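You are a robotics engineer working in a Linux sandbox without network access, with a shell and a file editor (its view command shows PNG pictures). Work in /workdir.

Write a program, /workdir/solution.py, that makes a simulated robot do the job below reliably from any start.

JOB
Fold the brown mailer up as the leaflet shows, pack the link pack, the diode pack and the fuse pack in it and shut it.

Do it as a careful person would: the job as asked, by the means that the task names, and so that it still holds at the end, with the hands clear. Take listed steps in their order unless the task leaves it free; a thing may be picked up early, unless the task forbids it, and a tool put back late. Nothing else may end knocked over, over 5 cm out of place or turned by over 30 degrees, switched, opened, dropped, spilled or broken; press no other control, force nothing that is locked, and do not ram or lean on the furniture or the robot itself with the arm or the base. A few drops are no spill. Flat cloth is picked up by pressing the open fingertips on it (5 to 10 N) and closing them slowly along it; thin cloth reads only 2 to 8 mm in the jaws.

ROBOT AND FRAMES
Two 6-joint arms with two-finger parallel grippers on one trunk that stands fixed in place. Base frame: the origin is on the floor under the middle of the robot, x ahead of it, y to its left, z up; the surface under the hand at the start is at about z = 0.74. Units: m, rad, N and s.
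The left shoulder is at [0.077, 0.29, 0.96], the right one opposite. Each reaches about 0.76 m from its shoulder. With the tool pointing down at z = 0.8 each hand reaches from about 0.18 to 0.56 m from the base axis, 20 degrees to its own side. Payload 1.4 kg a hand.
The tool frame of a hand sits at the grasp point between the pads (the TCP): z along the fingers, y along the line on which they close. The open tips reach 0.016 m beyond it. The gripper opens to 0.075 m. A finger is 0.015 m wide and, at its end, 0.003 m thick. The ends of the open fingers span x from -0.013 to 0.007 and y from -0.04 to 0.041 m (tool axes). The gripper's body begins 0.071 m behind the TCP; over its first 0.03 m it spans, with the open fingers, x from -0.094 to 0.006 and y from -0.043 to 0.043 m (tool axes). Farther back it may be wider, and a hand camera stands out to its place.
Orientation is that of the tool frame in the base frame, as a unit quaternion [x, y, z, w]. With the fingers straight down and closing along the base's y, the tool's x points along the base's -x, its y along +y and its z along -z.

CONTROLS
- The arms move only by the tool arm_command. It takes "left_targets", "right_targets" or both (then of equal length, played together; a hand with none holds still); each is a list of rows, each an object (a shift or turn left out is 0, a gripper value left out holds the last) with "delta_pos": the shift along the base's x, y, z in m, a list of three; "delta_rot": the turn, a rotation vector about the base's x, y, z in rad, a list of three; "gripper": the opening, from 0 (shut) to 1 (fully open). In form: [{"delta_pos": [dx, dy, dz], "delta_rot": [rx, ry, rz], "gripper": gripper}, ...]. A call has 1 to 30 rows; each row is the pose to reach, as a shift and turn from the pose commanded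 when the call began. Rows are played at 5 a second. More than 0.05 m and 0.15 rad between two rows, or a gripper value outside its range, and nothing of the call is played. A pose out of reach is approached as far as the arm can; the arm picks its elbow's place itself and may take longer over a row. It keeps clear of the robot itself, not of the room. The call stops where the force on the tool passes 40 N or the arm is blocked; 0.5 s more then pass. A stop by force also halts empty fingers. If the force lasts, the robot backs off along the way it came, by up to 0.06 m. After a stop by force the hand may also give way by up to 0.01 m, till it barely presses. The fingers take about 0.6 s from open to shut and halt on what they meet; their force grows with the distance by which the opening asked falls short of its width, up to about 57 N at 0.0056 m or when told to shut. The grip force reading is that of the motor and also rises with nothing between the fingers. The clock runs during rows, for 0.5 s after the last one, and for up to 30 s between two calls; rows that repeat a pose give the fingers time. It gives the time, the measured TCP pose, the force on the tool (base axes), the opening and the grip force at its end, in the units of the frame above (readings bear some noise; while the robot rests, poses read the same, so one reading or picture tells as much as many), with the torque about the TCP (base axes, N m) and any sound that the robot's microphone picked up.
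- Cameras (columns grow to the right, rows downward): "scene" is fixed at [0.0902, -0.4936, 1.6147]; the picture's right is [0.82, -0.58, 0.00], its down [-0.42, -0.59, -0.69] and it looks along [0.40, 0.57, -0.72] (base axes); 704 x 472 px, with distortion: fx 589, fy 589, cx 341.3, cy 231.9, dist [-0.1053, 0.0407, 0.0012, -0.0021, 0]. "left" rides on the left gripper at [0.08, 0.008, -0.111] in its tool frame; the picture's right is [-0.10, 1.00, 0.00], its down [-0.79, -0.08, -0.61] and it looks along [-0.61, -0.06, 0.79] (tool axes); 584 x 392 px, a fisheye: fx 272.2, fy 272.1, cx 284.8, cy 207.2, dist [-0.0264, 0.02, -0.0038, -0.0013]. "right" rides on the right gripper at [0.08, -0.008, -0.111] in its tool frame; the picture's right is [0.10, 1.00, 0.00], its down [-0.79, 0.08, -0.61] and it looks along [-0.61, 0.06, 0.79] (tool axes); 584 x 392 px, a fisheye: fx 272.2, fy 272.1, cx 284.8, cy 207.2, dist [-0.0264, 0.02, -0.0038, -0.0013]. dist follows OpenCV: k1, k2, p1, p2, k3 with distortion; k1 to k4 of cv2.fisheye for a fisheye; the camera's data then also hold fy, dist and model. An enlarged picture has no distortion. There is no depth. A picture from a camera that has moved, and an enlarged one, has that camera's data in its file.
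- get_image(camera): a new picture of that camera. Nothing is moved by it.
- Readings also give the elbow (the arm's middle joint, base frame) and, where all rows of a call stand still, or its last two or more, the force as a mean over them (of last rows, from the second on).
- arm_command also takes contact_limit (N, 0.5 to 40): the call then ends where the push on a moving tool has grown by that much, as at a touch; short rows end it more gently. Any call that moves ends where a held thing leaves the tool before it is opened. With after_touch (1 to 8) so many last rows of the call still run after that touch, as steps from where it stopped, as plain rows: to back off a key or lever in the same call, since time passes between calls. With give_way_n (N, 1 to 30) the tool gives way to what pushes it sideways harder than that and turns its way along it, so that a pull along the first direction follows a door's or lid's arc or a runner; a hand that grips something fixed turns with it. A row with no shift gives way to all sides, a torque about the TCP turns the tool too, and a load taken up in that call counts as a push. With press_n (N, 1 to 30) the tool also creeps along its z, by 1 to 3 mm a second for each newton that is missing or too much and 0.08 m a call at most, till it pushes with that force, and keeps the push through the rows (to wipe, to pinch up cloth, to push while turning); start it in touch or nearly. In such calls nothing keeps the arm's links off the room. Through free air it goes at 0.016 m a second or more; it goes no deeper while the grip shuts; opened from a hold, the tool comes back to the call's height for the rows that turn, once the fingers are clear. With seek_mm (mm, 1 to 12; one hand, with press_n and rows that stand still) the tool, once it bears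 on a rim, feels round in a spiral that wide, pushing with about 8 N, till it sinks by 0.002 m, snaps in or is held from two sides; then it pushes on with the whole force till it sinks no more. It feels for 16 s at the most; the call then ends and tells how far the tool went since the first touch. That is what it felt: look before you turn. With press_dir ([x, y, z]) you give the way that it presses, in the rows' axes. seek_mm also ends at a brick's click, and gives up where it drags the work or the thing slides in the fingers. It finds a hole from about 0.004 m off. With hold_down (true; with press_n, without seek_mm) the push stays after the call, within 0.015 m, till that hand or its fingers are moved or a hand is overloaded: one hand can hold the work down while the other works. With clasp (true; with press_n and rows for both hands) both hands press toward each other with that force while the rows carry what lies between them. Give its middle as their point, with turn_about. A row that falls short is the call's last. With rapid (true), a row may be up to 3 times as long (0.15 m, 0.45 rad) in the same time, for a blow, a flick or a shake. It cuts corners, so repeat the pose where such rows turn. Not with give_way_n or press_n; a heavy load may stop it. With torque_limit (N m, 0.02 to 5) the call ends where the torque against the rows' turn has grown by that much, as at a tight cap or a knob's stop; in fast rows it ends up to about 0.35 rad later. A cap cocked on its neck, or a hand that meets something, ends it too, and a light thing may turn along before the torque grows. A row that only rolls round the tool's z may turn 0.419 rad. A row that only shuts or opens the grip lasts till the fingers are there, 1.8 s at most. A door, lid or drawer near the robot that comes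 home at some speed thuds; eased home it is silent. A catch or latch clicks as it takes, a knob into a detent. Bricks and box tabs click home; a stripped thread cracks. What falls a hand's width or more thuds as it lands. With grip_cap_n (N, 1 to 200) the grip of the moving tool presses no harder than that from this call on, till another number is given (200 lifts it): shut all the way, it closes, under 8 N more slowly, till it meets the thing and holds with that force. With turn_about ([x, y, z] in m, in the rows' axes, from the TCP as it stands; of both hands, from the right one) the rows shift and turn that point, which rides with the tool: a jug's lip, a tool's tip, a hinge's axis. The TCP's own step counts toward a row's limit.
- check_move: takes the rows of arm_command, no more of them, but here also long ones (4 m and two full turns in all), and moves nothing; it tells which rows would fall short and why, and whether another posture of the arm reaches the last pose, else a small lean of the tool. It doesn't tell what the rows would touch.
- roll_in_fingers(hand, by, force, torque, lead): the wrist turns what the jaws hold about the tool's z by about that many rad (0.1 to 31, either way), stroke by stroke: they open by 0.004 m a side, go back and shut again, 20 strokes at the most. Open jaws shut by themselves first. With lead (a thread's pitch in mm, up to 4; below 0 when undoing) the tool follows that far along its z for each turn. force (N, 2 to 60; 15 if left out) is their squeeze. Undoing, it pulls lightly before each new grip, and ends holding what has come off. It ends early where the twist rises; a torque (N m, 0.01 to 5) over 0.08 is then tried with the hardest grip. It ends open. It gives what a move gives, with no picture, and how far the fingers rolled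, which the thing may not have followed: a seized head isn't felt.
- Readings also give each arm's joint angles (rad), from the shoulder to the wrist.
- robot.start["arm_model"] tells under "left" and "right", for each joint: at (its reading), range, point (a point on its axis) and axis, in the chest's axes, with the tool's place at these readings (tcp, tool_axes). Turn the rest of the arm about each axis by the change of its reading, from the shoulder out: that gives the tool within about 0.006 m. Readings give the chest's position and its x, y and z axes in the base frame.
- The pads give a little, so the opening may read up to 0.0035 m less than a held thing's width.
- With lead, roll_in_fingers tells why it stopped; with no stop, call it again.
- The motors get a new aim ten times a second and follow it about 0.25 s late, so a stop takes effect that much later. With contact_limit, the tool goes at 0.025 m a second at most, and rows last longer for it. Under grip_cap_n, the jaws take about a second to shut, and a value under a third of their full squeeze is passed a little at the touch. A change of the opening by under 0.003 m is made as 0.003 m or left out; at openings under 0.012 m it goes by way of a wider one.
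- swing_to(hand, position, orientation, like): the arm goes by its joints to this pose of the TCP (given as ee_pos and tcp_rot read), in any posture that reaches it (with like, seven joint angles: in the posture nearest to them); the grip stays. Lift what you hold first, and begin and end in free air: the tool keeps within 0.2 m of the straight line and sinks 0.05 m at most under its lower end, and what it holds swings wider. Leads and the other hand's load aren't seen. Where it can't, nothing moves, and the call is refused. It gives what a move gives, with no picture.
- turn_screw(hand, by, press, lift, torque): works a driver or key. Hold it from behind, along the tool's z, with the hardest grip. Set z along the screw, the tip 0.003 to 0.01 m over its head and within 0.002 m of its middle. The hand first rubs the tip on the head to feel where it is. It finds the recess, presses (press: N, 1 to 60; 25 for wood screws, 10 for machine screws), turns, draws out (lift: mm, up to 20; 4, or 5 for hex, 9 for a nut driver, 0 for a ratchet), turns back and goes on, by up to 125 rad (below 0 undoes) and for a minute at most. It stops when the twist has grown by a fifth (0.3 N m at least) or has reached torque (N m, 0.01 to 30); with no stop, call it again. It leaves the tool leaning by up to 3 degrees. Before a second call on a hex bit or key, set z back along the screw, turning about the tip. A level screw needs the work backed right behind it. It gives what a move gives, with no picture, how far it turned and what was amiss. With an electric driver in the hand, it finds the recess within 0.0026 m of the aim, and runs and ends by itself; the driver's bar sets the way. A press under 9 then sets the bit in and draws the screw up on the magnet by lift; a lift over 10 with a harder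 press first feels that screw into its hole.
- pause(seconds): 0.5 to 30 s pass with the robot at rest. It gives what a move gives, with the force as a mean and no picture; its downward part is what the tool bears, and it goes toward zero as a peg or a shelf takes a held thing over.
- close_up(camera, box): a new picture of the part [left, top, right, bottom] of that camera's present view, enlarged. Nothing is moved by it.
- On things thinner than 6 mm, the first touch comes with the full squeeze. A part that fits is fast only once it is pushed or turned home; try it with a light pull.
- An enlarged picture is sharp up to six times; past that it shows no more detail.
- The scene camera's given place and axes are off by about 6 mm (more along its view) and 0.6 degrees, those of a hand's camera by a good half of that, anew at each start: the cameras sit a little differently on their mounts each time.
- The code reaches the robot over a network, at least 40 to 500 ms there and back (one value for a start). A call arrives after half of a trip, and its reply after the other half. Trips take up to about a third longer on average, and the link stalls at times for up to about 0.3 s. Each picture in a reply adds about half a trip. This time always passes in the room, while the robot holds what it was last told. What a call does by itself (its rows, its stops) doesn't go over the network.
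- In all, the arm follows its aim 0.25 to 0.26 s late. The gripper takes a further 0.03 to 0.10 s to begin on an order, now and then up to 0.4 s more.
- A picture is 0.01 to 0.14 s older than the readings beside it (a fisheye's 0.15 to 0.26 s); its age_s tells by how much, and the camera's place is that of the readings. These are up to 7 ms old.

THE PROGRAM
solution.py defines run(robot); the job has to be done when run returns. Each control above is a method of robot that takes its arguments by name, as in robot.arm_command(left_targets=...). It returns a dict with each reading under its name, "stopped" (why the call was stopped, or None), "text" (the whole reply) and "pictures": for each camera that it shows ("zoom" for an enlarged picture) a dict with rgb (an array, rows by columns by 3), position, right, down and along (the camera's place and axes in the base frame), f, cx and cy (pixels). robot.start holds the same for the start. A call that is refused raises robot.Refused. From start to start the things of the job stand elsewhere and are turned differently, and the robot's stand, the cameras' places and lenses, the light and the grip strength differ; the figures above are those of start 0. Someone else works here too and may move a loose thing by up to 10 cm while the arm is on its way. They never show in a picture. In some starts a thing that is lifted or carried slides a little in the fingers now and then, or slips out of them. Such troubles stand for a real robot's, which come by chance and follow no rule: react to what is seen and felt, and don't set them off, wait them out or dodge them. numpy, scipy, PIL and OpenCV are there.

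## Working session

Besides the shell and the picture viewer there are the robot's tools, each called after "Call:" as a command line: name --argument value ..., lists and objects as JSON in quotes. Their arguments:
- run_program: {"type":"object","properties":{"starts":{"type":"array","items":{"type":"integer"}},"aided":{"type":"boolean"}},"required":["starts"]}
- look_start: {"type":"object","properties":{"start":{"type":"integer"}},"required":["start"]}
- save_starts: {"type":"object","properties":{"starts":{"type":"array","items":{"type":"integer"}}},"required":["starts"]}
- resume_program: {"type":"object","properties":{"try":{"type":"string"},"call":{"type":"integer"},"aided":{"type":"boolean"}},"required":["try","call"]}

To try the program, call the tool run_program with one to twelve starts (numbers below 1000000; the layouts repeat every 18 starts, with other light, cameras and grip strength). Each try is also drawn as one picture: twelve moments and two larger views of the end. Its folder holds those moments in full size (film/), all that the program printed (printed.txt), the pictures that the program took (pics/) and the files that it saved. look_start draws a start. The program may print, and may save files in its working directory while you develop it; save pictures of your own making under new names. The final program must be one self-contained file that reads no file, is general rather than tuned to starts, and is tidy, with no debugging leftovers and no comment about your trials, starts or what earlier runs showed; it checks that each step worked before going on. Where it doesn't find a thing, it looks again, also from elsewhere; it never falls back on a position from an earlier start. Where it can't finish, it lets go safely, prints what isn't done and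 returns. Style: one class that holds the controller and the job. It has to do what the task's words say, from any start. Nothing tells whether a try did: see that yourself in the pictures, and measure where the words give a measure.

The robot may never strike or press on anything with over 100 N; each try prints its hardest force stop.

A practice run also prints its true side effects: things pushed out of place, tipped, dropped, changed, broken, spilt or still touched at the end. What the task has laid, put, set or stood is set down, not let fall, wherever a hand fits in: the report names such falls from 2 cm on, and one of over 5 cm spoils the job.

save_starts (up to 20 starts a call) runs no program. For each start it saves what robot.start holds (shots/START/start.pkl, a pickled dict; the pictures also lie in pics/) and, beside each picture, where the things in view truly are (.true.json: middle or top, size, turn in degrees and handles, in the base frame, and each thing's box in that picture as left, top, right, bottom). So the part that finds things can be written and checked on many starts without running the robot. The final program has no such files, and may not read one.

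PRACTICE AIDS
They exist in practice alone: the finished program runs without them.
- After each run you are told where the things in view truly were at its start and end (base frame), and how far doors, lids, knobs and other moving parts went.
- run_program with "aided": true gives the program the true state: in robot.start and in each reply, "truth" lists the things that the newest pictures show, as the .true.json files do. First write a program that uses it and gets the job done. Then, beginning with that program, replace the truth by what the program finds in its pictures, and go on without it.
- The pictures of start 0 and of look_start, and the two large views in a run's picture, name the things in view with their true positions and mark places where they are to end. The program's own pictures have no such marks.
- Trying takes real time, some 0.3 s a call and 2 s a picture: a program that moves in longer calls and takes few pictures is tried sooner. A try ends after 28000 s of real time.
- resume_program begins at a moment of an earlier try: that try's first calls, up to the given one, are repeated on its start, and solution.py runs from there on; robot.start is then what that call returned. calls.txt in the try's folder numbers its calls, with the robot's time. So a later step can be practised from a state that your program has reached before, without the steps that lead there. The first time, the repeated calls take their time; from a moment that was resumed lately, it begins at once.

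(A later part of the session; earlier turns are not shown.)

```bash
cd /workdir; wc -l src/*.py; cat src/g_fold.py
```

```text
  261 src/a_geometry.py
  378 src/b_vision.py
  157 src/c_poses.py
  177 src/d_control.py
   83 src/e_seeing.py
  203 src/f_packs.py
  573 src/g_fold.py
 1832 total
    # ------------------------------------------------------------------ folding

    def grip(self, hand, T):
        """Shuts the jaws on a panel's faces."""
        self.move({hand: (T, 0)}, hold=3, grip_cap_n=200)
        if self.gap(hand) < GRIPPED:
            raise RuntimeError('the grip missed the card')

    def pin(self, hand, T, force, gap=0.):
        """Holds the floor down with the fingertips."""
        self.move({hand: [(shifted(T, z=.03), gap), shifted(T, z=.008), shifted(T, z=.004), (T, gap, -2 * Z),
                          (T, gap, -force * Z)]}, step=.02, grip_cap_n=20)

    def unpin(self, hand):
        T = self.here(hand)
        self.move({hand: [(T, None, SLACK), shifted(T, z=.088)]}, step=.03, angle=.13)

    def withdraw(self, hand):
        """Lets go and backs a hand out along its fingers and up."""
        T = self.here(hand)
        gap = min(JAWS, max(.025, self.gap(hand) + .012))
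        self.move({hand: [(T, gap, SLACK)] * 4 + [backed(T, .03), shifted(backed(T, .04), z=.06)]}, step=.015, hold=2)

    def off_site(self, site):
        """How far the mailer's flap ends lie from where they would be at this site."""
        ends = [[0, .2, 0], [0, -.2, 0]]
        return np.linalg.norm(apply(self.mailer(), ends) - apply(site, ends), axis=1).max()

    def bring(self, tolerance=.011):
        """Draws the blank to the work site with the fingertips of both hands."""
        for attempt in range(6):
            if self.off_site(self.site) < tolerance + .002 * attempt:
                return
            start, self.frame = self.mailer(), pose([0, 0, TABLE])
            x = .088 if min(start[0, 3], self.site[0, 3]) < .335 else 0
            points = {hand: [apply(invert(self.frame) @ T, [x, k * .135, CARD]) * [1, k, 1] for T in (start, self.site)]
                      for hand, k in SIGN.items()}
            keys = {hand: upright(first, 0, 5) for hand, (first, _) in points.items()}
            self.travel({hand: (shifted(T, z=.07), 0) for hand, T in keys.items()}, hold=2)
            if not self.locate([self.view(hand) for hand in HANDS], {}):
                self.look(*HANDS)
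            elif self.off_site(start) < .008:
                self.frame = pose([0, 0, TABLE])
                self.drag(keys, {hand: last - first for hand, (first, last) in points.items()}, 9, 2.5)
                self.state[PLACE] = place_of(self.site)
                self.look(*HANDS)
        if self.off_site(self.site) > tolerance + .011:
            raise RuntimeError('the blank would not slide into reach')

    def pinch_up(self, hand, toe, outward, width, turned, roll):
        """Sets one fingertip down behind a crease, takes the panel's edge with the other and rolls the panel up."""
        toe, side = np.array(toe), -np.sign(upright(toe, *turned)[:3, 1] @ outward)
        edge = toe @ outward + width

        def rolled(angle, gap=JAWS):
            R = turn(np.cross(outward, Z), angle)
            return pose(toe - R @ toe, R) @ upright(toe, *turned, finger_tip(side, gap + .002))

        self.travel({hand: (shifted(rolled(4), z=.04), JAWS)})
        self.move({hand: shifted(rolled(4), z=.008)})
        self.move({hand: [(rolled(4), JAWS, -2 * Z)] * 2 + [(rolled(4), JAWS, -14 * Z)]}, step=.004)
        toe[:2] = self.tip(hand, finger_tip(side, JAWS + .002))[:2]
        width = edge - toe @ outward
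        gap = min(JAWS, width + .009)
        self.move({hand: [(rolled(4, gap), gap), rolled(1, gap), rolled(-2.5, gap)]}, hold=1, grip_cap_n=20)
        short = to_vector(self.here(hand)[:3, :3] @ self.aimed(hand)[:3, :3].T) @ np.cross(outward, Z) / DEG
        flat = -2.5 - np.clip(short, 0, 3)
        self.move({hand: [(rolled(flat, gap), gap, -18 * Z), (rolled(flat, width), 0)]}, hold=2, grip_cap_n=10)
        # The outer finger slides up to the edge as its load goes over to the other one.
        self.move({hand: [rolled(angle, width) for angle in np.linspace(flat, 5, 19)]})
        self.move({hand: [rolled(angle, self.gap(hand)) for angle in np.linspace(12, roll, 4)]}, hold=3, grip_cap_n=15)
        self.move({hand: [(rolled(roll), JAWS, -10 * Z)] * 3 + [(rolled(30), JAWS, SLACK), shifted(rolled(24), z=.006),
                                                               shifted(rolled(24), z=.045)]}, step=.02)

    def lift_flap(self, hand):
        self.bring(.03)
        self.pinch_up(hand, [-.008, .171, CARD], Y, .0665, (0, 10, 0), 48 - max(0, self.bend(f'{hand} inner') - 3))
        self.look(hand, expected={f'{hand} inner': 20})

    def lift_front(self):
        self.bring(.03)
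        self.pinch_up(RIGHT, [-.052, .06, CARD], -X, .069, (-90, 0, -20), 44)
        self.look(RIGHT, expected={'front': 17})

    def raise_front(self):
        """Bends the front wall far over, so that it springs back to upright."""
        self.bring(.03)
        lean = np.interp(self.mailer()[0, 3], [.34, .37], [2, 20])
        start = shifted(front_push(17, lean)[0], -.013)
        holder = upright([.04, .045, CARD], -90, 0, -36)
        self.travel({RIGHT: (shifted(start, z=.06), JAWS), LEFT: (shifted(holder, z=.06), .0225)})
        self.pin(LEFT, holder, 25, .0225)
        self.move({RIGHT: creeping(start)}, step=.02)
        self.move({RIGHT: [front_push(angle, lean) for angle in (17, 30, 45, 60, 75, 90, 105, 120)]}, step=.007)
        for last, angle in ((120, 137), (137, 151), (151, 151)):
            force = turn(Y, angle - last) @ self.needed_force(RIGHT) + turn(Y, angle) @ Z * .08 * (angle - last)
            self.move({RIGHT: (front_push(angle)[0], .045, force * min(1, 13 / np.linalg.norm(force)))}, .006, hold=1)
        self.wait(10)
        easing = [(*front_push(angle)[:2], share * front_push(angle)[2])
                  for angle, share in ((135, .6), (120, .4), (100, .1), (75, 0))]
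        self.move({RIGHT: easing + [shifted(backed(easing[-1][0], .04), z=.01)]}, step=.015)
        self.unpin(LEFT)
        self.look(*HANDS, expected={'front': 88, 'left front ear': -14, 'right front ear': -14})

    def fork_wing(self):
        """Lifts the blank by its front wall, so that the right hand gets round the wing and grips it."""
        self.bring(.03)
        fork = wing_fork()
        self.travel({RIGHT: (shifted(fork, 0, .06, .06), .06), LEFT: (shifted(front_grip(), z=.05), .045)})
        self.move({LEFT: front_grip()}, step=.025)
        self.grip(LEFT, front_grip())
        self.move({LEFT: [front_grip(5), front_grip(17)],
                   RIGHT: [shifted(fork, 0, .06, .03), shifted(fork, 0, .055, .005)]}, step=.015, hold=1)
        self.move({RIGHT: fork}, step=.015)
        raised = [wing_grip(12, 27, .178, .11, 86), wing_grip(27, 22, .178, .11, 100)]
        self.move({LEFT: [front_grip(8.5), front_grip()], RIGHT: raised}, step=.015, hold=1)
        self.grip(RIGHT, raised[-1])
        self.move({LEFT: [(front_grip(), .0225)] * 3 + [shifted(front_grip(), z=.045)]}, step=.025)
        self.assume({'back': 22, 'lid': 4, 'right wing': 22})

    def raise_back(self):
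        """Stands the back wall and the lid up by the right wing, while the left hand pins the floor."""
        if self.bend('back') < 28:
            self.fork_wing()
        else:
            self.shift_tray(.03, self.site[0, 3])
            self.grip_from_side(RIGHT, wing_grip(self.bend('back'), self.bend('right wing'), .178, .11, 100))
        pin, angles = upright([-.008, 0, CARD], -90, 10, -16), self.state[BENDS].copy()
        self.move({LEFT: (shifted(pin, z=.085), 0)}, step=.025)
        self.pin(LEFT, pin, 16)
        # From so near, few edges show, and the hands hide many of those.
        self.locate([self.view(LEFT)], {}, .45)
        self.state[BENDS] = angles
        tip = self.tip(RIGHT)
        at = (.0565 + np.hypot(tip[0] - .0565, tip[2]), .092 + (tip[1] - .092) / np.cos(self.bend('right wing') * DEG), 100)
        self.move({RIGHT: [(wing_grip(back, wing, *at), 0, turn(Y, -back) @ [-.5, 0, .7 + .024 * back])
                           for back, wing in ((40, 20), (60, 15), (82, 7)) if back > self.bend('back')]}, hold=1)
        lag = np.clip(self.aimed(RIGHT)[0, 3] - self.here(RIGHT)[0, 3] - .003, -.01, 0)
        self.move({RIGHT: (shifted(wing_grip(83, 7, *at), lag), 0, [-3, 0, -14])})
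        self.assume({'back': 80})
        self.unpin(LEFT)
        self.travel({LEFT: upright([-.04, .2, .12], -60, 10, -25)})
        self.take_hold(RIGHT, 'wing', wing_grip(86, 5, *at), [-3, 0, -16], lag)
        self.look(LEFT, expected={'back': 85, 'lid': 2, 'right wing': 5})
        if self.bend('back') < 65:
            self.holder = self.held = None
            raise RuntimeError('the back wall did not come up')

    def steady(self):
        """Has the holding hand press the mailer on the table, where the mailer now is."""
        self.move({self.holder: (shifted(self.hold, self.hold_lead), 0, self.hold_push)}, hold=1)
        if not self.is_held():
            raise RuntimeError('the hold on the mailer was lost')

    def is_held(self):
        return self.gap(self.holder) > GRIPPED and np.linalg.norm(self.tip(self.holder) - apply(self.hold, TIP)) < .028

    def straighten(self):
        """Moves the holding hand so that the back wall, as last seen, comes upright."""
        astray = (apply(self.aimed(self.holder), TIP) - apply(self.hold, TIP))[0] - self.hold_lead
        error = self.bend('back') - 87.5 + 500 * astray
        self.lean_back(np.clip(self.hold_lead + .0008 * error * (abs(error) > 1.5), -.016, .006))

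    def lean_back(self, lead):
        """Leans the back wall out by the holding hand, as long as no side wall keeps it upright."""
        if not self.is_braced():
            self.hold_lead = lead
        self.steady()

    def is_braced(self):
        return max(self.bend(f'{hand} top') for hand in HANDS) >= 60

    def shift_tray(self, tolerance, x=TRAY_X):
        """Carries the mailer, by its front wall and with the holding hand, to where its sides can be reached."""
        self.site = on_table(x, self.site[1, 3], 0)
        holder, hand = self.holder, OTHER[self.holder or LEFT]
        for attempt in range(3):
            if self.off_site(self.site) < tolerance + .008 * attempt:
                return
            T, way = self.grip_front(hand), invert(self.mailer()) @ shifted(self.site, .003)
            keys = {hand: [(T, 0, [3 if holder else 0, 0, -1]), sided(hand, way) @ T]}
            if holder:
                held = shifted(self.hold, self.hold_lead)
                keys[holder] = [(held, 0, [-3, 0, -4]), sided(holder, way) @ held]
            self.move(keys, step=.008, hold=1)
            self.state[PLACE] = place_of(self.site)
            self.frame = self.mailer()
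            if holder:
                self.steady()
            self.release(hand, 'front')
            self.look(hand)

    def fold_back_ear(self, hand):
        def key(angle, effort=1.):
            T, axes = back_ear_push(angle)
            return T, 0, effort * axes[:, 2] * (.4 + .016 * angle)

        self.hold_lid(OTHER[hand])
        start, most = key(-24)[0], 144 + 10 * (self.attempt > 0)
        self.travel({hand: (shifted(start, -.01, .045, .05), 0)})
        self.move({hand: [shifted(start, 0, .03, .02), start]}, step=.025)
        self.move({hand: [key(angle) for angle in np.linspace(-10, most, 10)]}, step=.01, angle=.12, hold=15)
        self.move({hand: [key(120, .4), key(95, 0), key(70, 0), shifted(key(70)[0], 0, .05, .06)]}, step=.02, angle=.14)
        self.look(hand, expected={f'{hand} back ear': 84})

    def fold_front_ear(self, hand):
        self.hold_lid(OTHER[hand])
        T = front_ear_grip(32)[0]
        start = shifted(T, *apply(front_ear_grip(-8)[0], TIP) - apply(T, TIP) + .004 * X)
        self.travel({hand: (shifted(start, z=.06), .055)})
        self.move({hand: start}, step=.02)
        self.move({hand: [(start, .015), (start, .015), (blend(start, T, .5), 0)]})
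        self.grip(hand, T)
        self.move({hand: [front_ear_grip(angle) for angle in np.linspace(40, 150, 7)]}, angle=.13, hold=20)
        if self.gap(hand) < GRIPPED:
            raise RuntimeError('the ear slipped out of the grip')
        self.assume({f'{hand} front ear': 85})
        end = front_ear_grip(88, 0)
        self.move({hand: [front_ear_grip(120, .4), end] + [(end[0], .019)] * 2 + [shifted(end[0], z=.045)]},
                  step=.02, angle=.14)
        self.look(hand)

    def take_hold(self, hand, part, T, push, lead=0.):
        """Presses the mailer down with a hand that has gripped this part of it, and has the other hand let go."""
        other, other_part, keys = self.holder, self.held, {hand: (shifted(T, lead), 0, push)}
        if other:
            keys[other] = (self.here(other), 0, SLACK)
        self.move(keys, hold=int(not other))
        self.holder, self.held, self.hold, self.hold_push, self.hold_lead = hand, part, T, np.array(push), lead
        if other:
            self.release(other, other_part)
            self.look(other)

    def release(self, hand, part):
        """Opens a holding hand and takes it off the lid or the front wall."""
        T = self.here(hand)
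        self.move({hand: [(T, 0, SLACK)] + [(T, .035)] * 3 + [shifted(T, 0, .055 * (part != 'front'), .08)]}, step=.025)

    def let_go(self):
        hand, part = self.holder, self.held
        if hand:
            self.holder = self.held = None
            self.release(hand, part)
            self.look(hand)

    def lid_grip(self, x, y, heading):
        """Grip on the lid as it now stands, over the wing."""
        return face_grip(panel('lid', back=self.bend('back'), lid=self.bend('lid')), x, y, -heading)

    def grip_from_side(self, hand, T):
        self.travel({hand: [(shifted(T, -.04, .06, .09), .055), shifted(T, 0, .055, .08)]})
        self.move({hand: [backed(T, .02), T]}, step=.025)
        self.grip(hand, T)

    def hold_lid(self, hand):
        """Has a hand hold the mailer down by its lid, at a place where the other hand reaches its side."""
        if (self.holder, self.held) == (hand, 'lid'):
            return self.shift_tray(.03)
        if not self.holder and not self.is_braced():
            self.raise_back()
        if self.holder == hand:
            self.hold_lid(OTHER[hand])
        self.grip_from_side(hand, self.lid_grip(.162, .083, 122))
        self.take_hold(hand, 'lid', wing_grip(88, 0, .162, .083, 122), [-3, 0, -18], -.001)
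        self.shift_tray(.016)

    def roll_side(self, hand):
        """Raises a side wall, from wherever it stands, rolls its flap over the ears and locks it."""
        self.hold_lid(OTHER[hand])
        outer, flap = self.bend(f'{hand} outer'), self.bend(f'{hand} top') + self.bend(f'{hand} inner')
        if self.attempt and outer < 8 and flap < 45:
            # A back ear that is not quite in lies on the wall and keeps it down.
< truncated lines 282-310 >
...fted(start, y=.011 + .0001 * heading * (heading > 30)), self.hold_lead
        # Leaning the lid back takes its wing further out of the way.
        self.lean_back(lead + .002)
        self.travel({hand: (shifted(start, 0, -.005 * (heading < 30), .05), 0)})
        self.move({hand: creeping(start)}, step=.02)
        keys = [(flap_edge_push(*at), 0, [0, -1.4, .7])
                for at in ahead([(0, 22, 23, .016), (8, 38, 25, .018), (22, 58, 28, .02)])]
        keys += [flap_face_push(*at) for at in ahead([(40, 82, .044, 32, 0, 1.1), (58, 106, .042, 34, .02, 1.2)])]
        self.move({hand: keys}, step=.01)
        if self.lag(hand)[1] < -.009:
            raise RuntimeError('the side flap caught on something')
        self.move({hand: [flap_face_push(76, 130, .042, 30, .06, 1.2), flap_face_push(88, 152, .043, 26, JAWS, 1.3)]}, .01)
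        self.lean_back(lead)
        self.move({hand: flap_pinch(175, .036, 26)}, step=.006, hold=2, grip_cap_n=12)
        if self.lag(hand)[1] < -.018:
            raise RuntimeError('the finger ran off the side flap')
        self.move({hand: flap_pinch(192, .036, 24)}, step=.004)

    def push_corner(self, hand, outer):
        """Bends a side wall up by its upper edge, so that it stays at half height."""
        start = shifted(corner_push(outer)[0], y=.016)
        self.travel({hand: (shifted(start, 0, .032, .085), 0)})
        self.move({hand: [shifted(start, 0, .028, .022), *creeping(start)]}, step=.02)
        self.sweep(hand, corner_push, lambda angle: 1.5 + .02 * angle, (outer, outer + 22, 68, 92), 3)
        self.ease_off(hand, corner_push, ((70, 1), (45, 0)), (0, .06, .04))
        self.look(hand, expected={f'{hand} outer': 48})
        if self.bend(f'{hand} outer') < 35:
            raise RuntimeError('the side wall did not come up')

    def push_outer_wall(self, hand):
        """Stands up a side wall from half height with the outer finger, while the inner one bends its flap over."""
        def key(y, z, gap, force):
            return astride([.021, y, z], 44, -30, finger_tip(-1, gap)), gap, -force * Y

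        self.travel({hand: key(.18, .14, JAWS, 0)})
        self.move({hand: [key(.175, .094, JAWS, 0), key(.14, .09, JAWS, 1), key(.115, .082, JAWS, 1)]}, step=.012)
        for at in ((.1, .08, JAWS, 1), (.092, .078, .06, 2), (.082, .076, .05, 4), (.072, .074, .044, 5)):
            self.move({hand: key(*at)}, step=.006, hold=3, grip_cap_n=12)

    def lock_side(self, hand):
        """Pinches the inner wall against the outer one and presses them down till the tabs click."""
        self.clicked = False
        self.move({hand: [flap_pinch(208, .036, 22), flap_pinch(220, .037, 19), flap_pinch(232, .038, 15)]}, step=.004)
        T, _, force = flap_pinch(255, .041, 4)
        self.move({hand: (T, .0165, force)}, step=.006)
        self.move({hand: palm_press(.026, 0, 0)}, hold=4)
        if not .006 < self.gap(hand) < .024:
            raise RuntimeError('the inner wall did not come down inside the ears')
        self.move({hand: palm_press(.011, 0, 14)}, step=.006, hold=6, grip_cap_n=8)
        for gap in (.01, .0094, .0107):
            self.press_wall(hand, gap)
        self.move({hand: palm_press(.008, .018, 20)}, hold=4, grip_cap_n=20)
        T = palm_press(.012, 0, 0)[0]
        self.move({hand: [(T, .026, SLACK), shifted(T, z=.02), shifted(T, z=.085)]}, step=.025, hold=1)
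        locked = dict.fromkeys(sprung_side(hand), 90)
        self.assume({f'{hand} front ear': 88, f'{hand} back ear': 88, **sprung_side(hand)})
        self.look(hand, expected=locked)
        # Only the outer wall shows in outline. It stays upright once the tabs hold, and they click only once.
        holds = self.bend(f'{hand} outer') > 78 and (self.clicked or self.attempt > 0)
        self.assume(locked if holds else {f'{hand} top': 40, f'{hand} inner': 72})

    def press_wall(self, hand, gap):
        """Presses a side wall's top ever harder with the gripper's body, while the jaws only guide it, till it clicks."""
        if not self.clicked:
            self.move({hand: [palm_press(.016, .015, 0)] * 3 + [palm_press(.016, gap, 0)]}, hold=3, grip_cap_n=12)
        for force in (8, 14, 18, 22, 25):
            if not self.clicked:
                self.move({hand: palm_press(.011, gap, force)}, step=.006, hold=3, grip_cap_n=12)

    def sweep(self, hand, push_at, force_at, stages, seconds, holder_push=None):
        """Pushes a flap through its arc in stages, correcting for how far the fingertips trail at each."""
        lead = np.zeros(3)
        for first, last in zip(stages, stages[1:]):
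            for angles in (np.linspace(first, last, int((last - first) / 14) + 2)[1:], [last], [last]):
                keys = {hand: [(shifted(T, *axes @ lead), 0, axes[:, 2] * force_at(angle))
                               for angle, (T, axes) in zip(angles, map(push_at, angles))]}
                if holder_push:
                    keys[self.holder] = [(self.hold, 0, self.hold_push + holder_push(angle)) for angle in angles]
                self.move(keys, step=.011, angle=.12, hold=int(5 * seconds) * (last == stages[-1]))
                T, axes = push_at(last)
                error = axes.T @ (apply(T, TIP) - self.tip(hand))
                if error[2] > .025 or np.linalg.norm(error[:2]) > .03:
                    raise RuntimeError('the flap would not give way')
                lead = np.clip(lead + .8 * error, -.016, .016)
                if error[2] < .008:
                    break

    def ease_off(self, hand, push_at, forces, away):
        """Lets a flap spring back against the fingertips and takes them away."""
        keys = [(push_at(angle)[0], 0, push_at(angle)[1][:, 2] * force) for angle, force in forces]
        self.move({hand: keys + [shifted(keys[-1][0], *away)]}, step=.02, angle=.14)

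    def hold_lid_high(self, hand):
        """Has a hand hold the lid from the side, which leaves the tuck flap and the other wing free."""
        if (self.holder, self.held) == (hand, 'top'):
            return
        if not self.holder:
            self.shift_tray(.04)
        steep, T = (self.lid_grip(.172, .072, heading) for heading in (130, 112))
        self.travel({hand: [(shifted(steep, -.08, .1, .04), .045), shifted(steep, 0, .094, .04)]})
        self.move({hand: [backed(T, .02), T]}, step=.025)
        self.grip(hand, T)
        self.take_hold(hand, 'top', wing_grip(88, 0, .172, .072, 112), [0, 0, -12])

    def grip_front(self, hand):
        T = panel('front', front=self.bend('front')) @ invert(panel('front', front=90)) @ FRONT_HOLD
        self.travel({hand: (shifted(T, z=.06), .034)})
        self.move({hand: T}, step=.02)
        self.grip(hand, T)
        return T

    def hold_front(self, hand):
        if not self.holder:
            self.shift_tray(.04)
        if (self.holder, self.held) != (hand, 'front'):
            self.take_hold(hand, 'front', self.grip_front(hand), [0, 0, -13])

    def fold_tuck(self, hand):
        self.hold_lid_high(OTHER[hand])
        start = shifted(tuck_push(0)[0], .022)
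        self.travel({hand: [(shifted(start, -.05, .12), 0), shifted(start, 0, .09, .01)]})
        self.move({hand: start}, step=.025)
        self.sweep(hand, tuck_push, lambda angle: np.interp(angle, [0, 15, 45], [1, 4, 5.6]),
                   (0, 30, 42, 60, 80, 105, 127), 6,
                   lambda angle: np.interp(angle, [0, 20, 60, 120], [0, 2, 2.5, 0]) * X)
        self.ease_off(hand, tuck_push, ((105, 1.5), (80, 0), (55, 0)), (-.01, .115, 0))
        if self.attempt:
            # The flap's edge doesn't show against every background; a second full push counts unless it is seen up.
            self.assume({'lid': 0, 'tuck': 78})
        self.look(hand, expected={'tuck': 78})

    def fold_wing(self, hand, lid_is_free):
        """Folds a wing in and, since it shows only from the far side, frees the other hand to look at it."""
        def push_at(angle):
            return wing_push(angle, lid_is_free)

        wing, start = f'{hand} wing', shifted(push_at(0)[0], .018)
        (self.hold_front if lid_is_free else self.hold_lid_high)(OTHER[hand])
        # A free lid gives way, so its wing takes a second push.
        for _ in range(1 + lid_is_free):
            self.travel({hand: (shifted(start, 0, .04, .03), 0)})
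            self.move({hand: start}, step=.025)
            self.sweep(hand, push_at, lambda angle: .5 + .017 * angle, (0, 70, 120, 140, 158), 3.5)
            self.ease_off(hand, push_at, ((130, .8), (100, 0), (70, 0)), (-.03, .05, .02))
            self.assume({wing: 88})
            self.look(hand)
        if lid_is_free:
            self.let_go()
        else:
            self.hold_front(hand)
        if not self.attempt:
            self.assume({wing: 0})
        self.look(OTHER[hand], expected={wing: 88})

    def shut(self, hand):
        """Pinches the tuck flap to the lid, leads it in behind the front wall and presses the lid down."""
        def stage(keys, gain=.8, **options):
            self.move({hand: [(shifted(T, *lead), gap, push) for T, gap, push in keys]}, **options)
            if self.lag(hand)[2] < -.021:
                self.rise_from_lid(hand, JAWS)
                raise RuntimeError('the lid caught on the tray')
            lead[:] = np.clip(lead + gain * (apply(keys[-1][0], TIP) - self.tip(hand)), -.015, .015)

        def pinch(angle, *rest):
            return tuck_pinch(max(angle, lid), *rest)

        if self.attempt and self.bend('lid') < 30:
            # This far open, only a wing can have stopped the lid.
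            for side in HANDS:
                self.fold_wing(side, True)
        self.let_go()
        lead, lid = np.zeros(3), self.bend('lid') * (self.bend('lid') > 15)
        start, gap, _ = pinch(0, 66, .042, 0, .06) if lid < 66 else lid_press(lid - 8, 4, 0, .026, .06)
        self.travel({hand: [(shifted(start, -.05, .04, .03), gap), shifted(start, z=.015)]})
        if lid < 66:
            stage([pinch(0, 80, .042, 0, .058), pinch(3, 97, .04, 1, .054), pinch(6, 110, .038, 1.5, .046)],
                  step=.007, grip_cap_n=14)
            stage([pinch(9, 118, .037, 1.5), pinch(13, 122, .036, 2)], step=.006, hold=1)
            stage([pinch(24, 122, .036, 2), pinch(36, 122, .036, 2)], step=.009)
            stage([pinch(46, 122, .036, 1.5), pinch(56, 121, .036, 1.5)], step=.009)
            stage([pinch(68, 118, .036, 1.5)], gain=.5, step=.008)
            stage([lid_press(69, 26, 2, .032, .046), lid_press(71, 15, 2.5, .028, .055),
                   lid_press(75, 4, 3, .026, .06)], gain=0, step=.006)
        stage([lid_press(83, -4, 4, .025, .06), lid_press(92, -8, 6, .024, .06), lid_press(92, -8, 10, .024, .06)],
              step=.008, hold=2)
        self.wait(12)
        self.rise_from_lid(hand, .06)
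        self.assume({'tuck': 88, 'left wing': 90, 'right wing': 90})
        self.look(*HANDS, expected={'lid': 90})

    def rise_from_lid(self, hand, gap):
        """Takes a hand off the lid, high enough to clear it if it springs open."""
        T = self.here(hand)
        above = shifted(T, z=.23 - self.tip(hand)[2])
        self.move({hand: [(T, gap, SLACK)] * 4 + [above, shifted(above, -.03, .09)]}, step=.025, angle=.13)

    # ------------------------------------------------------------------ the job

    def recover(self, expected):
        """After a mishap: renews the hold on the mailer, takes the free hands away and looks."""
        self.carrying, self.frame = False, self.mailer()
        if self.holder and not (self.is_held() and self.agreement >= RECOGNISED):
            self.holder = self.held = None
        if self.holder:
            self.steady()
        elif not self.is_braced() and self.bend('back') > 20:
            expected = {'back': self.bend('back') / 2, **expected}
            self.assume({'back': 0})
        free = [hand for hand in HANDS if hand != self.holder]
        for hand in free:
            self.withdraw(hand)
        self.look(*free, expected=expected)

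    def persist(self, goal, step, *arguments):
        """Repeats a step till it runs through or, if its goal names a crease and an angle, till that bend is seen."""
        def unbent():
            return {crease: angle for crease, angle in goal.items() if self.bend(crease) < angle}

        for self.attempt in range(4):
            try:
                step(*arguments)
                if not unbent():
                    return
                trouble = f'the {next(iter(goal))} did not stay folded'
            except RuntimeError as error:
                trouble = str(error)
                self.recover(after_mishap(unbent()))
                if goal and not unbent():
                    return
            print(f'Setback: {trouble}')
        raise RuntimeError(trouble)

    def steps(self):
        """Each step's name, its goal (see persist) and its method with any arguments."""
        return [('find the blank', {}, self.survey),
                ('make room', {}, self.clear_site),
                ('bring the blank', {}, self.bring),
                *((f'lift the {hand} flap', {f'{hand} inner': 12}, self.lift_flap, hand) for hand in HANDS),
                ('lift the front wall', {'front': 12}, self.lift_front),
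                ('raise the front wall', {'front': 75}, self.raise_front),
                ('raise the back wall', {'back': 65}, self.raise_back),
                *((f'fold the {hand} {ear}', {f'{hand} {ear}': 60}, step, hand) for hand in (RIGHT, LEFT)
                  for ear, step in (('back ear', self.fold_back_ear), ('front ear', self.fold_front_ear))),
                *((f'roll in the {hand} side', {f'{hand} top': 60}, self.roll_side, hand) for hand in HANDS),
                *((f'pack the {name}', {}, self.pack, name) for name in PACKS),
                ('fold the tuck flap', {'tuck': 55}, self.fold_tuck, RIGHT),
                *((f'fold the {hand} wing', {f'{hand} wing': 35}, self.fold_wing, hand, hand == LEFT)
                  for hand in (RIGHT, LEFT)),
                ('shut the lid', {'lid': 82}, self.shut, LEFT)]

    def stand_down(self):
        """Lets go of whatever the hands hold and takes them out of the way."""
        self.carrying, self.frame = False, self.mailer()
        for hand in sorted(HANDS, key=lambda hand: hand == self.holder):
            try:
                self.withdraw(hand)
                self.rest(hand)
            except (RuntimeError, self.robot.Refused) as error:
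                print(f'The {hand} hand is not clear: {error}')

    def run(self):
        steps = self.steps()
        for done, (_, *step) in enumerate(steps):
            try:
                self.persist(*step)
            except (RuntimeError, self.robot.Refused) as error:
                print(f'Stopped: {error}. Not done: ' + ', '.join(name for name, *_ in steps[done:]))
                self.stand_down()
                return


def run(robot):
    Job(robot).run()
```

```bash
cd /workdir; sed -n 276,330p src/g_fold.py; cat src/d_control.py
```

```text
        if outer < 38 and flap < 42:
            self.push_flap(hand, outer, outer + flap)
        else:
            # A flap that has been bent far is too limp to carry the wall up.
            if outer < 38:
                self.push_corner(hand, outer)
            self.push_outer_wall(hand)
        self.lock_side(hand)

    def bend_wing_back(self, hand):
        """Bends a wing, such as the one by which the lid was raised, out of the side flap's way."""
        self.grip_from_side(hand, wing_grip(89, 3, .176, .126, 122))
        self.move({hand: (wing_grip(90, -13, .176, .126, 122), 0, X)}, hold=5)
        self.release(hand, 'wing')
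        self.look(hand, expected={f'{hand} wing': -5})

    def push_flap(self, hand, outer, heading):
        """Raises a side wall by its flap, first by the flap's edge and then on its face."""
        def ahead(path):
            return [(max(outer, at[0]), *at[1:]) for at in path if at[1] > heading - 4]

        if heading < 60:
            start = flap_edge_push(outer, heading, np.interp(heading, [22, 58], [22, 28]), .016)
        else:
            start = flap_face_push(outer, heading, .044, 32, 0, 0)[0]
        start, lead = shifted(start, y=.011 + .0001 * heading * (heading > 30)), self.hold_lead
        # Leaning the lid back takes its wing further out of the way.
        self.lean_back(lead + .002)
        self.travel({hand: (shifted(start, 0, -.005 * (heading < 30), .05), 0)})
        self.move({hand: creeping(start)}, step=.02)
        keys = [(flap_edge_push(*at), 0, [0, -1.4, .7])
                for at in ahead([(0, 22, 23, .016), (8, 38, 25, .018), (22, 58, 28, .02)])]
        keys += [flap_face_push(*at) for at in ahead([(40, 82, .044, 32, 0, 1.1), (58, 106, .042, 34, .02, 1.2)])]
        self.move({hand: keys}, step=.01)
        if self.lag(hand)[1] < -.009:
            raise RuntimeError('the side flap caught on something')
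        self.move({hand: [flap_face_push(76, 130, .042, 30, .06, 1.2), flap_face_push(88, 152, .043, 26, JAWS, 1.3)]}, .01)
        self.lean_back(lead)
        self.move({hand: flap_pinch(175, .036, 26)}, step=.006, hold=2, grip_cap_n=12)
        if self.lag(hand)[1] < -.018:
            raise RuntimeError('the finger ran off the side flap')
        self.move({hand: flap_pinch(192, .036, 24)}, step=.004)

    def push_corner(self, hand, outer):
        """Bends a side wall up by its upper edge, so that it stays at half height."""
        start = shifted(corner_push(outer)[0], y=.016)
        self.travel({hand: (shifted(start, 0, .032, .085), 0)})
        self.move({hand: [shifted(start, 0, .028, .022), *creeping(start)]}, step=.02)
        self.sweep(hand, corner_push, lambda angle: 1.5 + .02 * angle, (outer, outer + 22, 68, 92), 3)
        self.ease_off(hand, corner_push, ((70, 1), (45, 0)), (0, .06, .04))
        self.look(hand, expected={f'{hand} outer': 48})
        if self.bend(f'{hand} outer') < 35:
            raise RuntimeError('the side wall did not come up')

    def push_outer_wall(self, hand):
class Job:
    """The controller of both arms and the job's steps. A step that fails raises RuntimeError."""

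    def __init__(self, robot):
        self.robot, self.reading = robot, robot.start
        self.state = np.zeros(UNKNOWNS)
        self.frame = self.site = on_table(.375, .045, 0)
        self.packs, self.obstacles, self.walls = {}, None, None
        self.holder, self.held, self.hold, self.hold_push, self.hold_lead = None, None, None, None, 0.
        self.mount = {hand: invert(self.read_pose(hand)) @ read_camera(robot.start['pictures'][hand]) for hand in HANDS}
        self.greys = {hand: [] for hand in HANDS}
        self.carrying, self.clicked, self.attempt, self.agreement = False, False, 0, 1.
        self.heading = {hand: np.zeros(6) for hand in HANDS}
        self.forget_aims()

    # ------------------------------------------------------------------ controller

    def forget_aims(self):
        """Takes the arms to be aimed at where they are, as after a stop."""
        self.command = {hand: self.read_pose(hand) for hand in HANDS}
        self.servo_aim = {hand: self.read_joints(hand) for hand in HANDS}
        self.aim = {hand: self.true_joints(hand) for hand in HANDS}
        self.wrench = {hand: np.zeros(6) for hand in HANDS}

    def read_pose(self, hand):
        return pose(self.reading[f'{hand}_ee_pos'], Rotation.from_quat(self.reading[f'{hand}_tcp_rot']).as_matrix())

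    def read_joints(self, hand):
        return np.delete(self.reading[f'{hand}_joint angles'], 2)

    def gap(self, hand):
        return self.reading[f'{hand}_grip_width']

    def offsets(self, hand):
        return self.state[ARM[hand]][:6]

    def true_joints(self, hand, joints=None):
        """The joint readings, corrected for their offsets, sag and backlash."""
        joints = self.read_joints(hand) if joints is None else joints
        slack = BACKLASH * np.tanh((self.servo_aim[hand] - joints) / .004)
        return joints + self.offsets(hand) + sag(*forward(hand, joints)) - slack

    def for_arm(self, hand, T):
        """A base-frame pose as this arm, which stands a little off, has to be told it."""
        return invert(stand_of(hand, self.state[ARM[hand]])) @ T

    def local(self, hand, joints):
        """The tool pose at these joint angles, in the present frame as that hand sees it."""
        return sided(hand, invert(self.for_arm(hand, self.frame)) @ forward(hand, joints)[0])

    def aimed(self, hand):
        return self.local(hand, self.aim[hand])

    def here(self, hand):
        return self.local(hand, self.true_joints(hand))

    def tip(self, hand, at=TIP):
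        return apply(self.here(hand), at)

    def lag(self, hand):
        """From the fingertips to where they are aimed."""
        return apply(self.aimed(hand), TIP) - self.tip(hand)

    def own_axes(self, hand):
        """Turns a vector from the hand's view of the present frame into the base frame."""
        return self.frame[:3, :3] * [1, SIGN[hand], 1]

    def needed_force(self, hand):
        """The push that would bring the fingertips to where they are aimed."""
        T, points, axes = forward(hand, self.aim[hand])
        levers = np.cross(axes, apply(T, TIP) - points) @ self.own_axes(hand)
        compliance = levers.T @ (levers / SERVO[:, None])
        return self.wrench[hand][:3] @ self.own_axes(hand) + np.linalg.solve(compliance, self.lag(hand))

    def servo_pose(self, hand, joints, wrench):
        """The pose to command so that the soft arm comes to these joint angles while it pushes with this wrench."""
        T, points, axes = forward(hand, joints)
        self.heading[hand] = np.clip(self.heading[hand] + (joints - self.aim[hand]) / .002, -1, 1)
        torque = np.cross(axes, apply(T, TIP) - points) @ wrench[:3] + axes @ wrench[3:]
        lead = (FRICTION + BACKLASH) * self.heading[hand] - BIAS + torque / SERVO - sag(T, points, axes)
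        self.aim[hand], self.wrench[hand] = joints, wrench
        self.servo_aim[hand] = np.clip(joints - self.offsets(hand) + lead, LOWEST + .01, HIGHEST - .01)
        return forward(hand, self.servo_aim[hand])[0]

    def waypoint(self, hand, key):
        """Base-frame pose, joint angles, jaw opening and wrench of a key; see move."""
        T, gap, push = (*key, None, None)[:3] if isinstance(key, tuple) else (key, None, None)
        wanted = self.for_arm(hand, self.frame @ sided(hand, T))
        joints = nearest_joints(hand, wanted)
        T = forward(hand, joints)[0]
        if steps_between(T, wanted, .006, .25) > 1:
            raise RuntimeError(f'the {hand} hand cannot reach that far')
        if push is None:
            return T, joints, gap, None
        force, torque = np.r_[push, 0, 0, 0][:6].reshape(2, 3) @ self.own_axes(hand).T
        return T, joints, gap, np.r_[force, SIGN[hand] * torque]

    def move(self, keys, step=.012, angle=.08, hold=0, by_joints=False, **options):
        """Moves each hand in `keys` through its list of keys; both lists are played together.

        A key is a pose, or a tuple of pose, jaw opening and push (a force at the tips, perhaps with a torque); what
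        is left out stays as it was. step and angle (rad) bound each row, and hold repeats the last row.
        """
        paths = {hand: [self.waypoint(hand, key) for key in (path if isinstance(path, list) else [path])]
                 for hand, path in keys.items()}
        rows, stations = [], list(zip(*paths.values()))
        for index, goals in enumerate(stations, 1):
            legs, count = {}, 1
            for hand, (T, joints, gap, wrench) in zip(paths, goals):
                here, before = forward(hand, self.aim[hand])[0], self.wrench[hand]
                change = np.zeros(6) if wrench is None else wrench - before
                count = max(count, steps_between(here, T, step, angle), np.linalg.norm(change[:3]) / 4)
                legs[hand] = (here @ pose(TIP), T @ pose(TIP), self.aim[hand], joints, before, change, gap)
            shares = np.linspace(0, 1, int(np.ceil(count - 1e-6)) + 1)[1:]
            if index == len(stations) and step >= .02:
                shares = np.r_[shares[:-1], 1 - .25 * shares[0], 1]
            for share in shares:
                rows.append({})
                for hand, (A, B, first, last, before, change, gap) in legs.items():
                    joints, margin = inverse(hand, blend(A, B, share) @ pose(-TIP))
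                    if by_joints or margin < .05:
                        joints = first + share * (last - first)
                    T = self.servo_pose(hand, joints, before + share * change)
                    rows[-1][hand] = (off_deck(T, max(gap or 0, self.gap(hand))), gap)
        self.play(rows + rows[-1:] * hold, options)

    def reachable(self, hand, T):
        """Whether a base-frame pose is in easy reach, with the wrist clear of walls, cards and the robot's deck."""
        joints, margin = inverse(hand, self.for_arm(hand, T))
        body = np.vstack([apply(T, [CAMERA, [-.06, 0, -.08]]), forward(hand, joints)[1][3:]])
        return (margin > .05 and .7 < joints[2] < 2.7 and not on_grid(self.walls, body).any()
                and (np.maximum(body[:, 0] - .2, body[:, 2] - .905) > 0).all())

    def travel(self, keys, **options):
        """A quick move through free air."""
        self.move(keys, step=.04, angle=.13, by_joints=True, **options)

    def play(self, rows, options):
        """Sends rows of commanded poses and jaw openings, in as many calls as they need.

        Card that slides off a fingertip ends the call and slackens both arms. The aims are then taken up again.
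        """
        interruptions = 0
        while rows:
            last, sent, done = dict(self.command), [], 0
            while done < len(rows) and len(sent) < 30:
                size = max(steps_between(last[hand], T, .049, .149) for hand, (T, _) in rows[done].items())
                share = 1 / max(1, np.ceil(size))
                last.update({hand: blend(last[hand], T, share) for hand, (T, _) in rows[done].items()})
                sent.append((done, {hand: self.row(hand, last[hand], gap) for hand, (_, gap) in rows[done].items()}))
                done += int(share == 1)
            targets = {f'{hand}_targets': [row[hand] for _, row in sent] for hand in rows[0]}
            self.reading = self.robot.arm_command(**targets, **options)
            self.clicked |= 'click' in self.reading['text']
            stop = self.reading['stopped']
            if not stop:
                self.command, rows = last, rows[done:]
                continue
            interruptions += 1
            if 'left the tool' not in stop or self.carrying or interruptions > 4:
                self.forget_aims()
                raise RuntimeError(stop)
            self.command = {hand: self.read_pose(hand) for hand in HANDS}
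            for hand in set(HANDS) - set(rows[0]):
                self.play([{hand: (last[hand], None)}], {})
            row = re.search(r'row (\d+)', stop)
            rows = rows[sent[min(int(row[1]), len(sent)) - 1 if row else -1][0]:]

    def row(self, hand, T, gap):
        start = self.command[hand]
        row = dict(delta_pos=(T[:3, 3] - start[:3, 3]).tolist(),
                   delta_rot=to_vector(T[:3, :3] @ start[:3, :3].T).tolist())
        return row if gap is None else dict(row, gripper=min(1., float(gap) / JAWS))

    def wait(self, seconds):
        self.reading = self.robot.pause(seconds=seconds)
```

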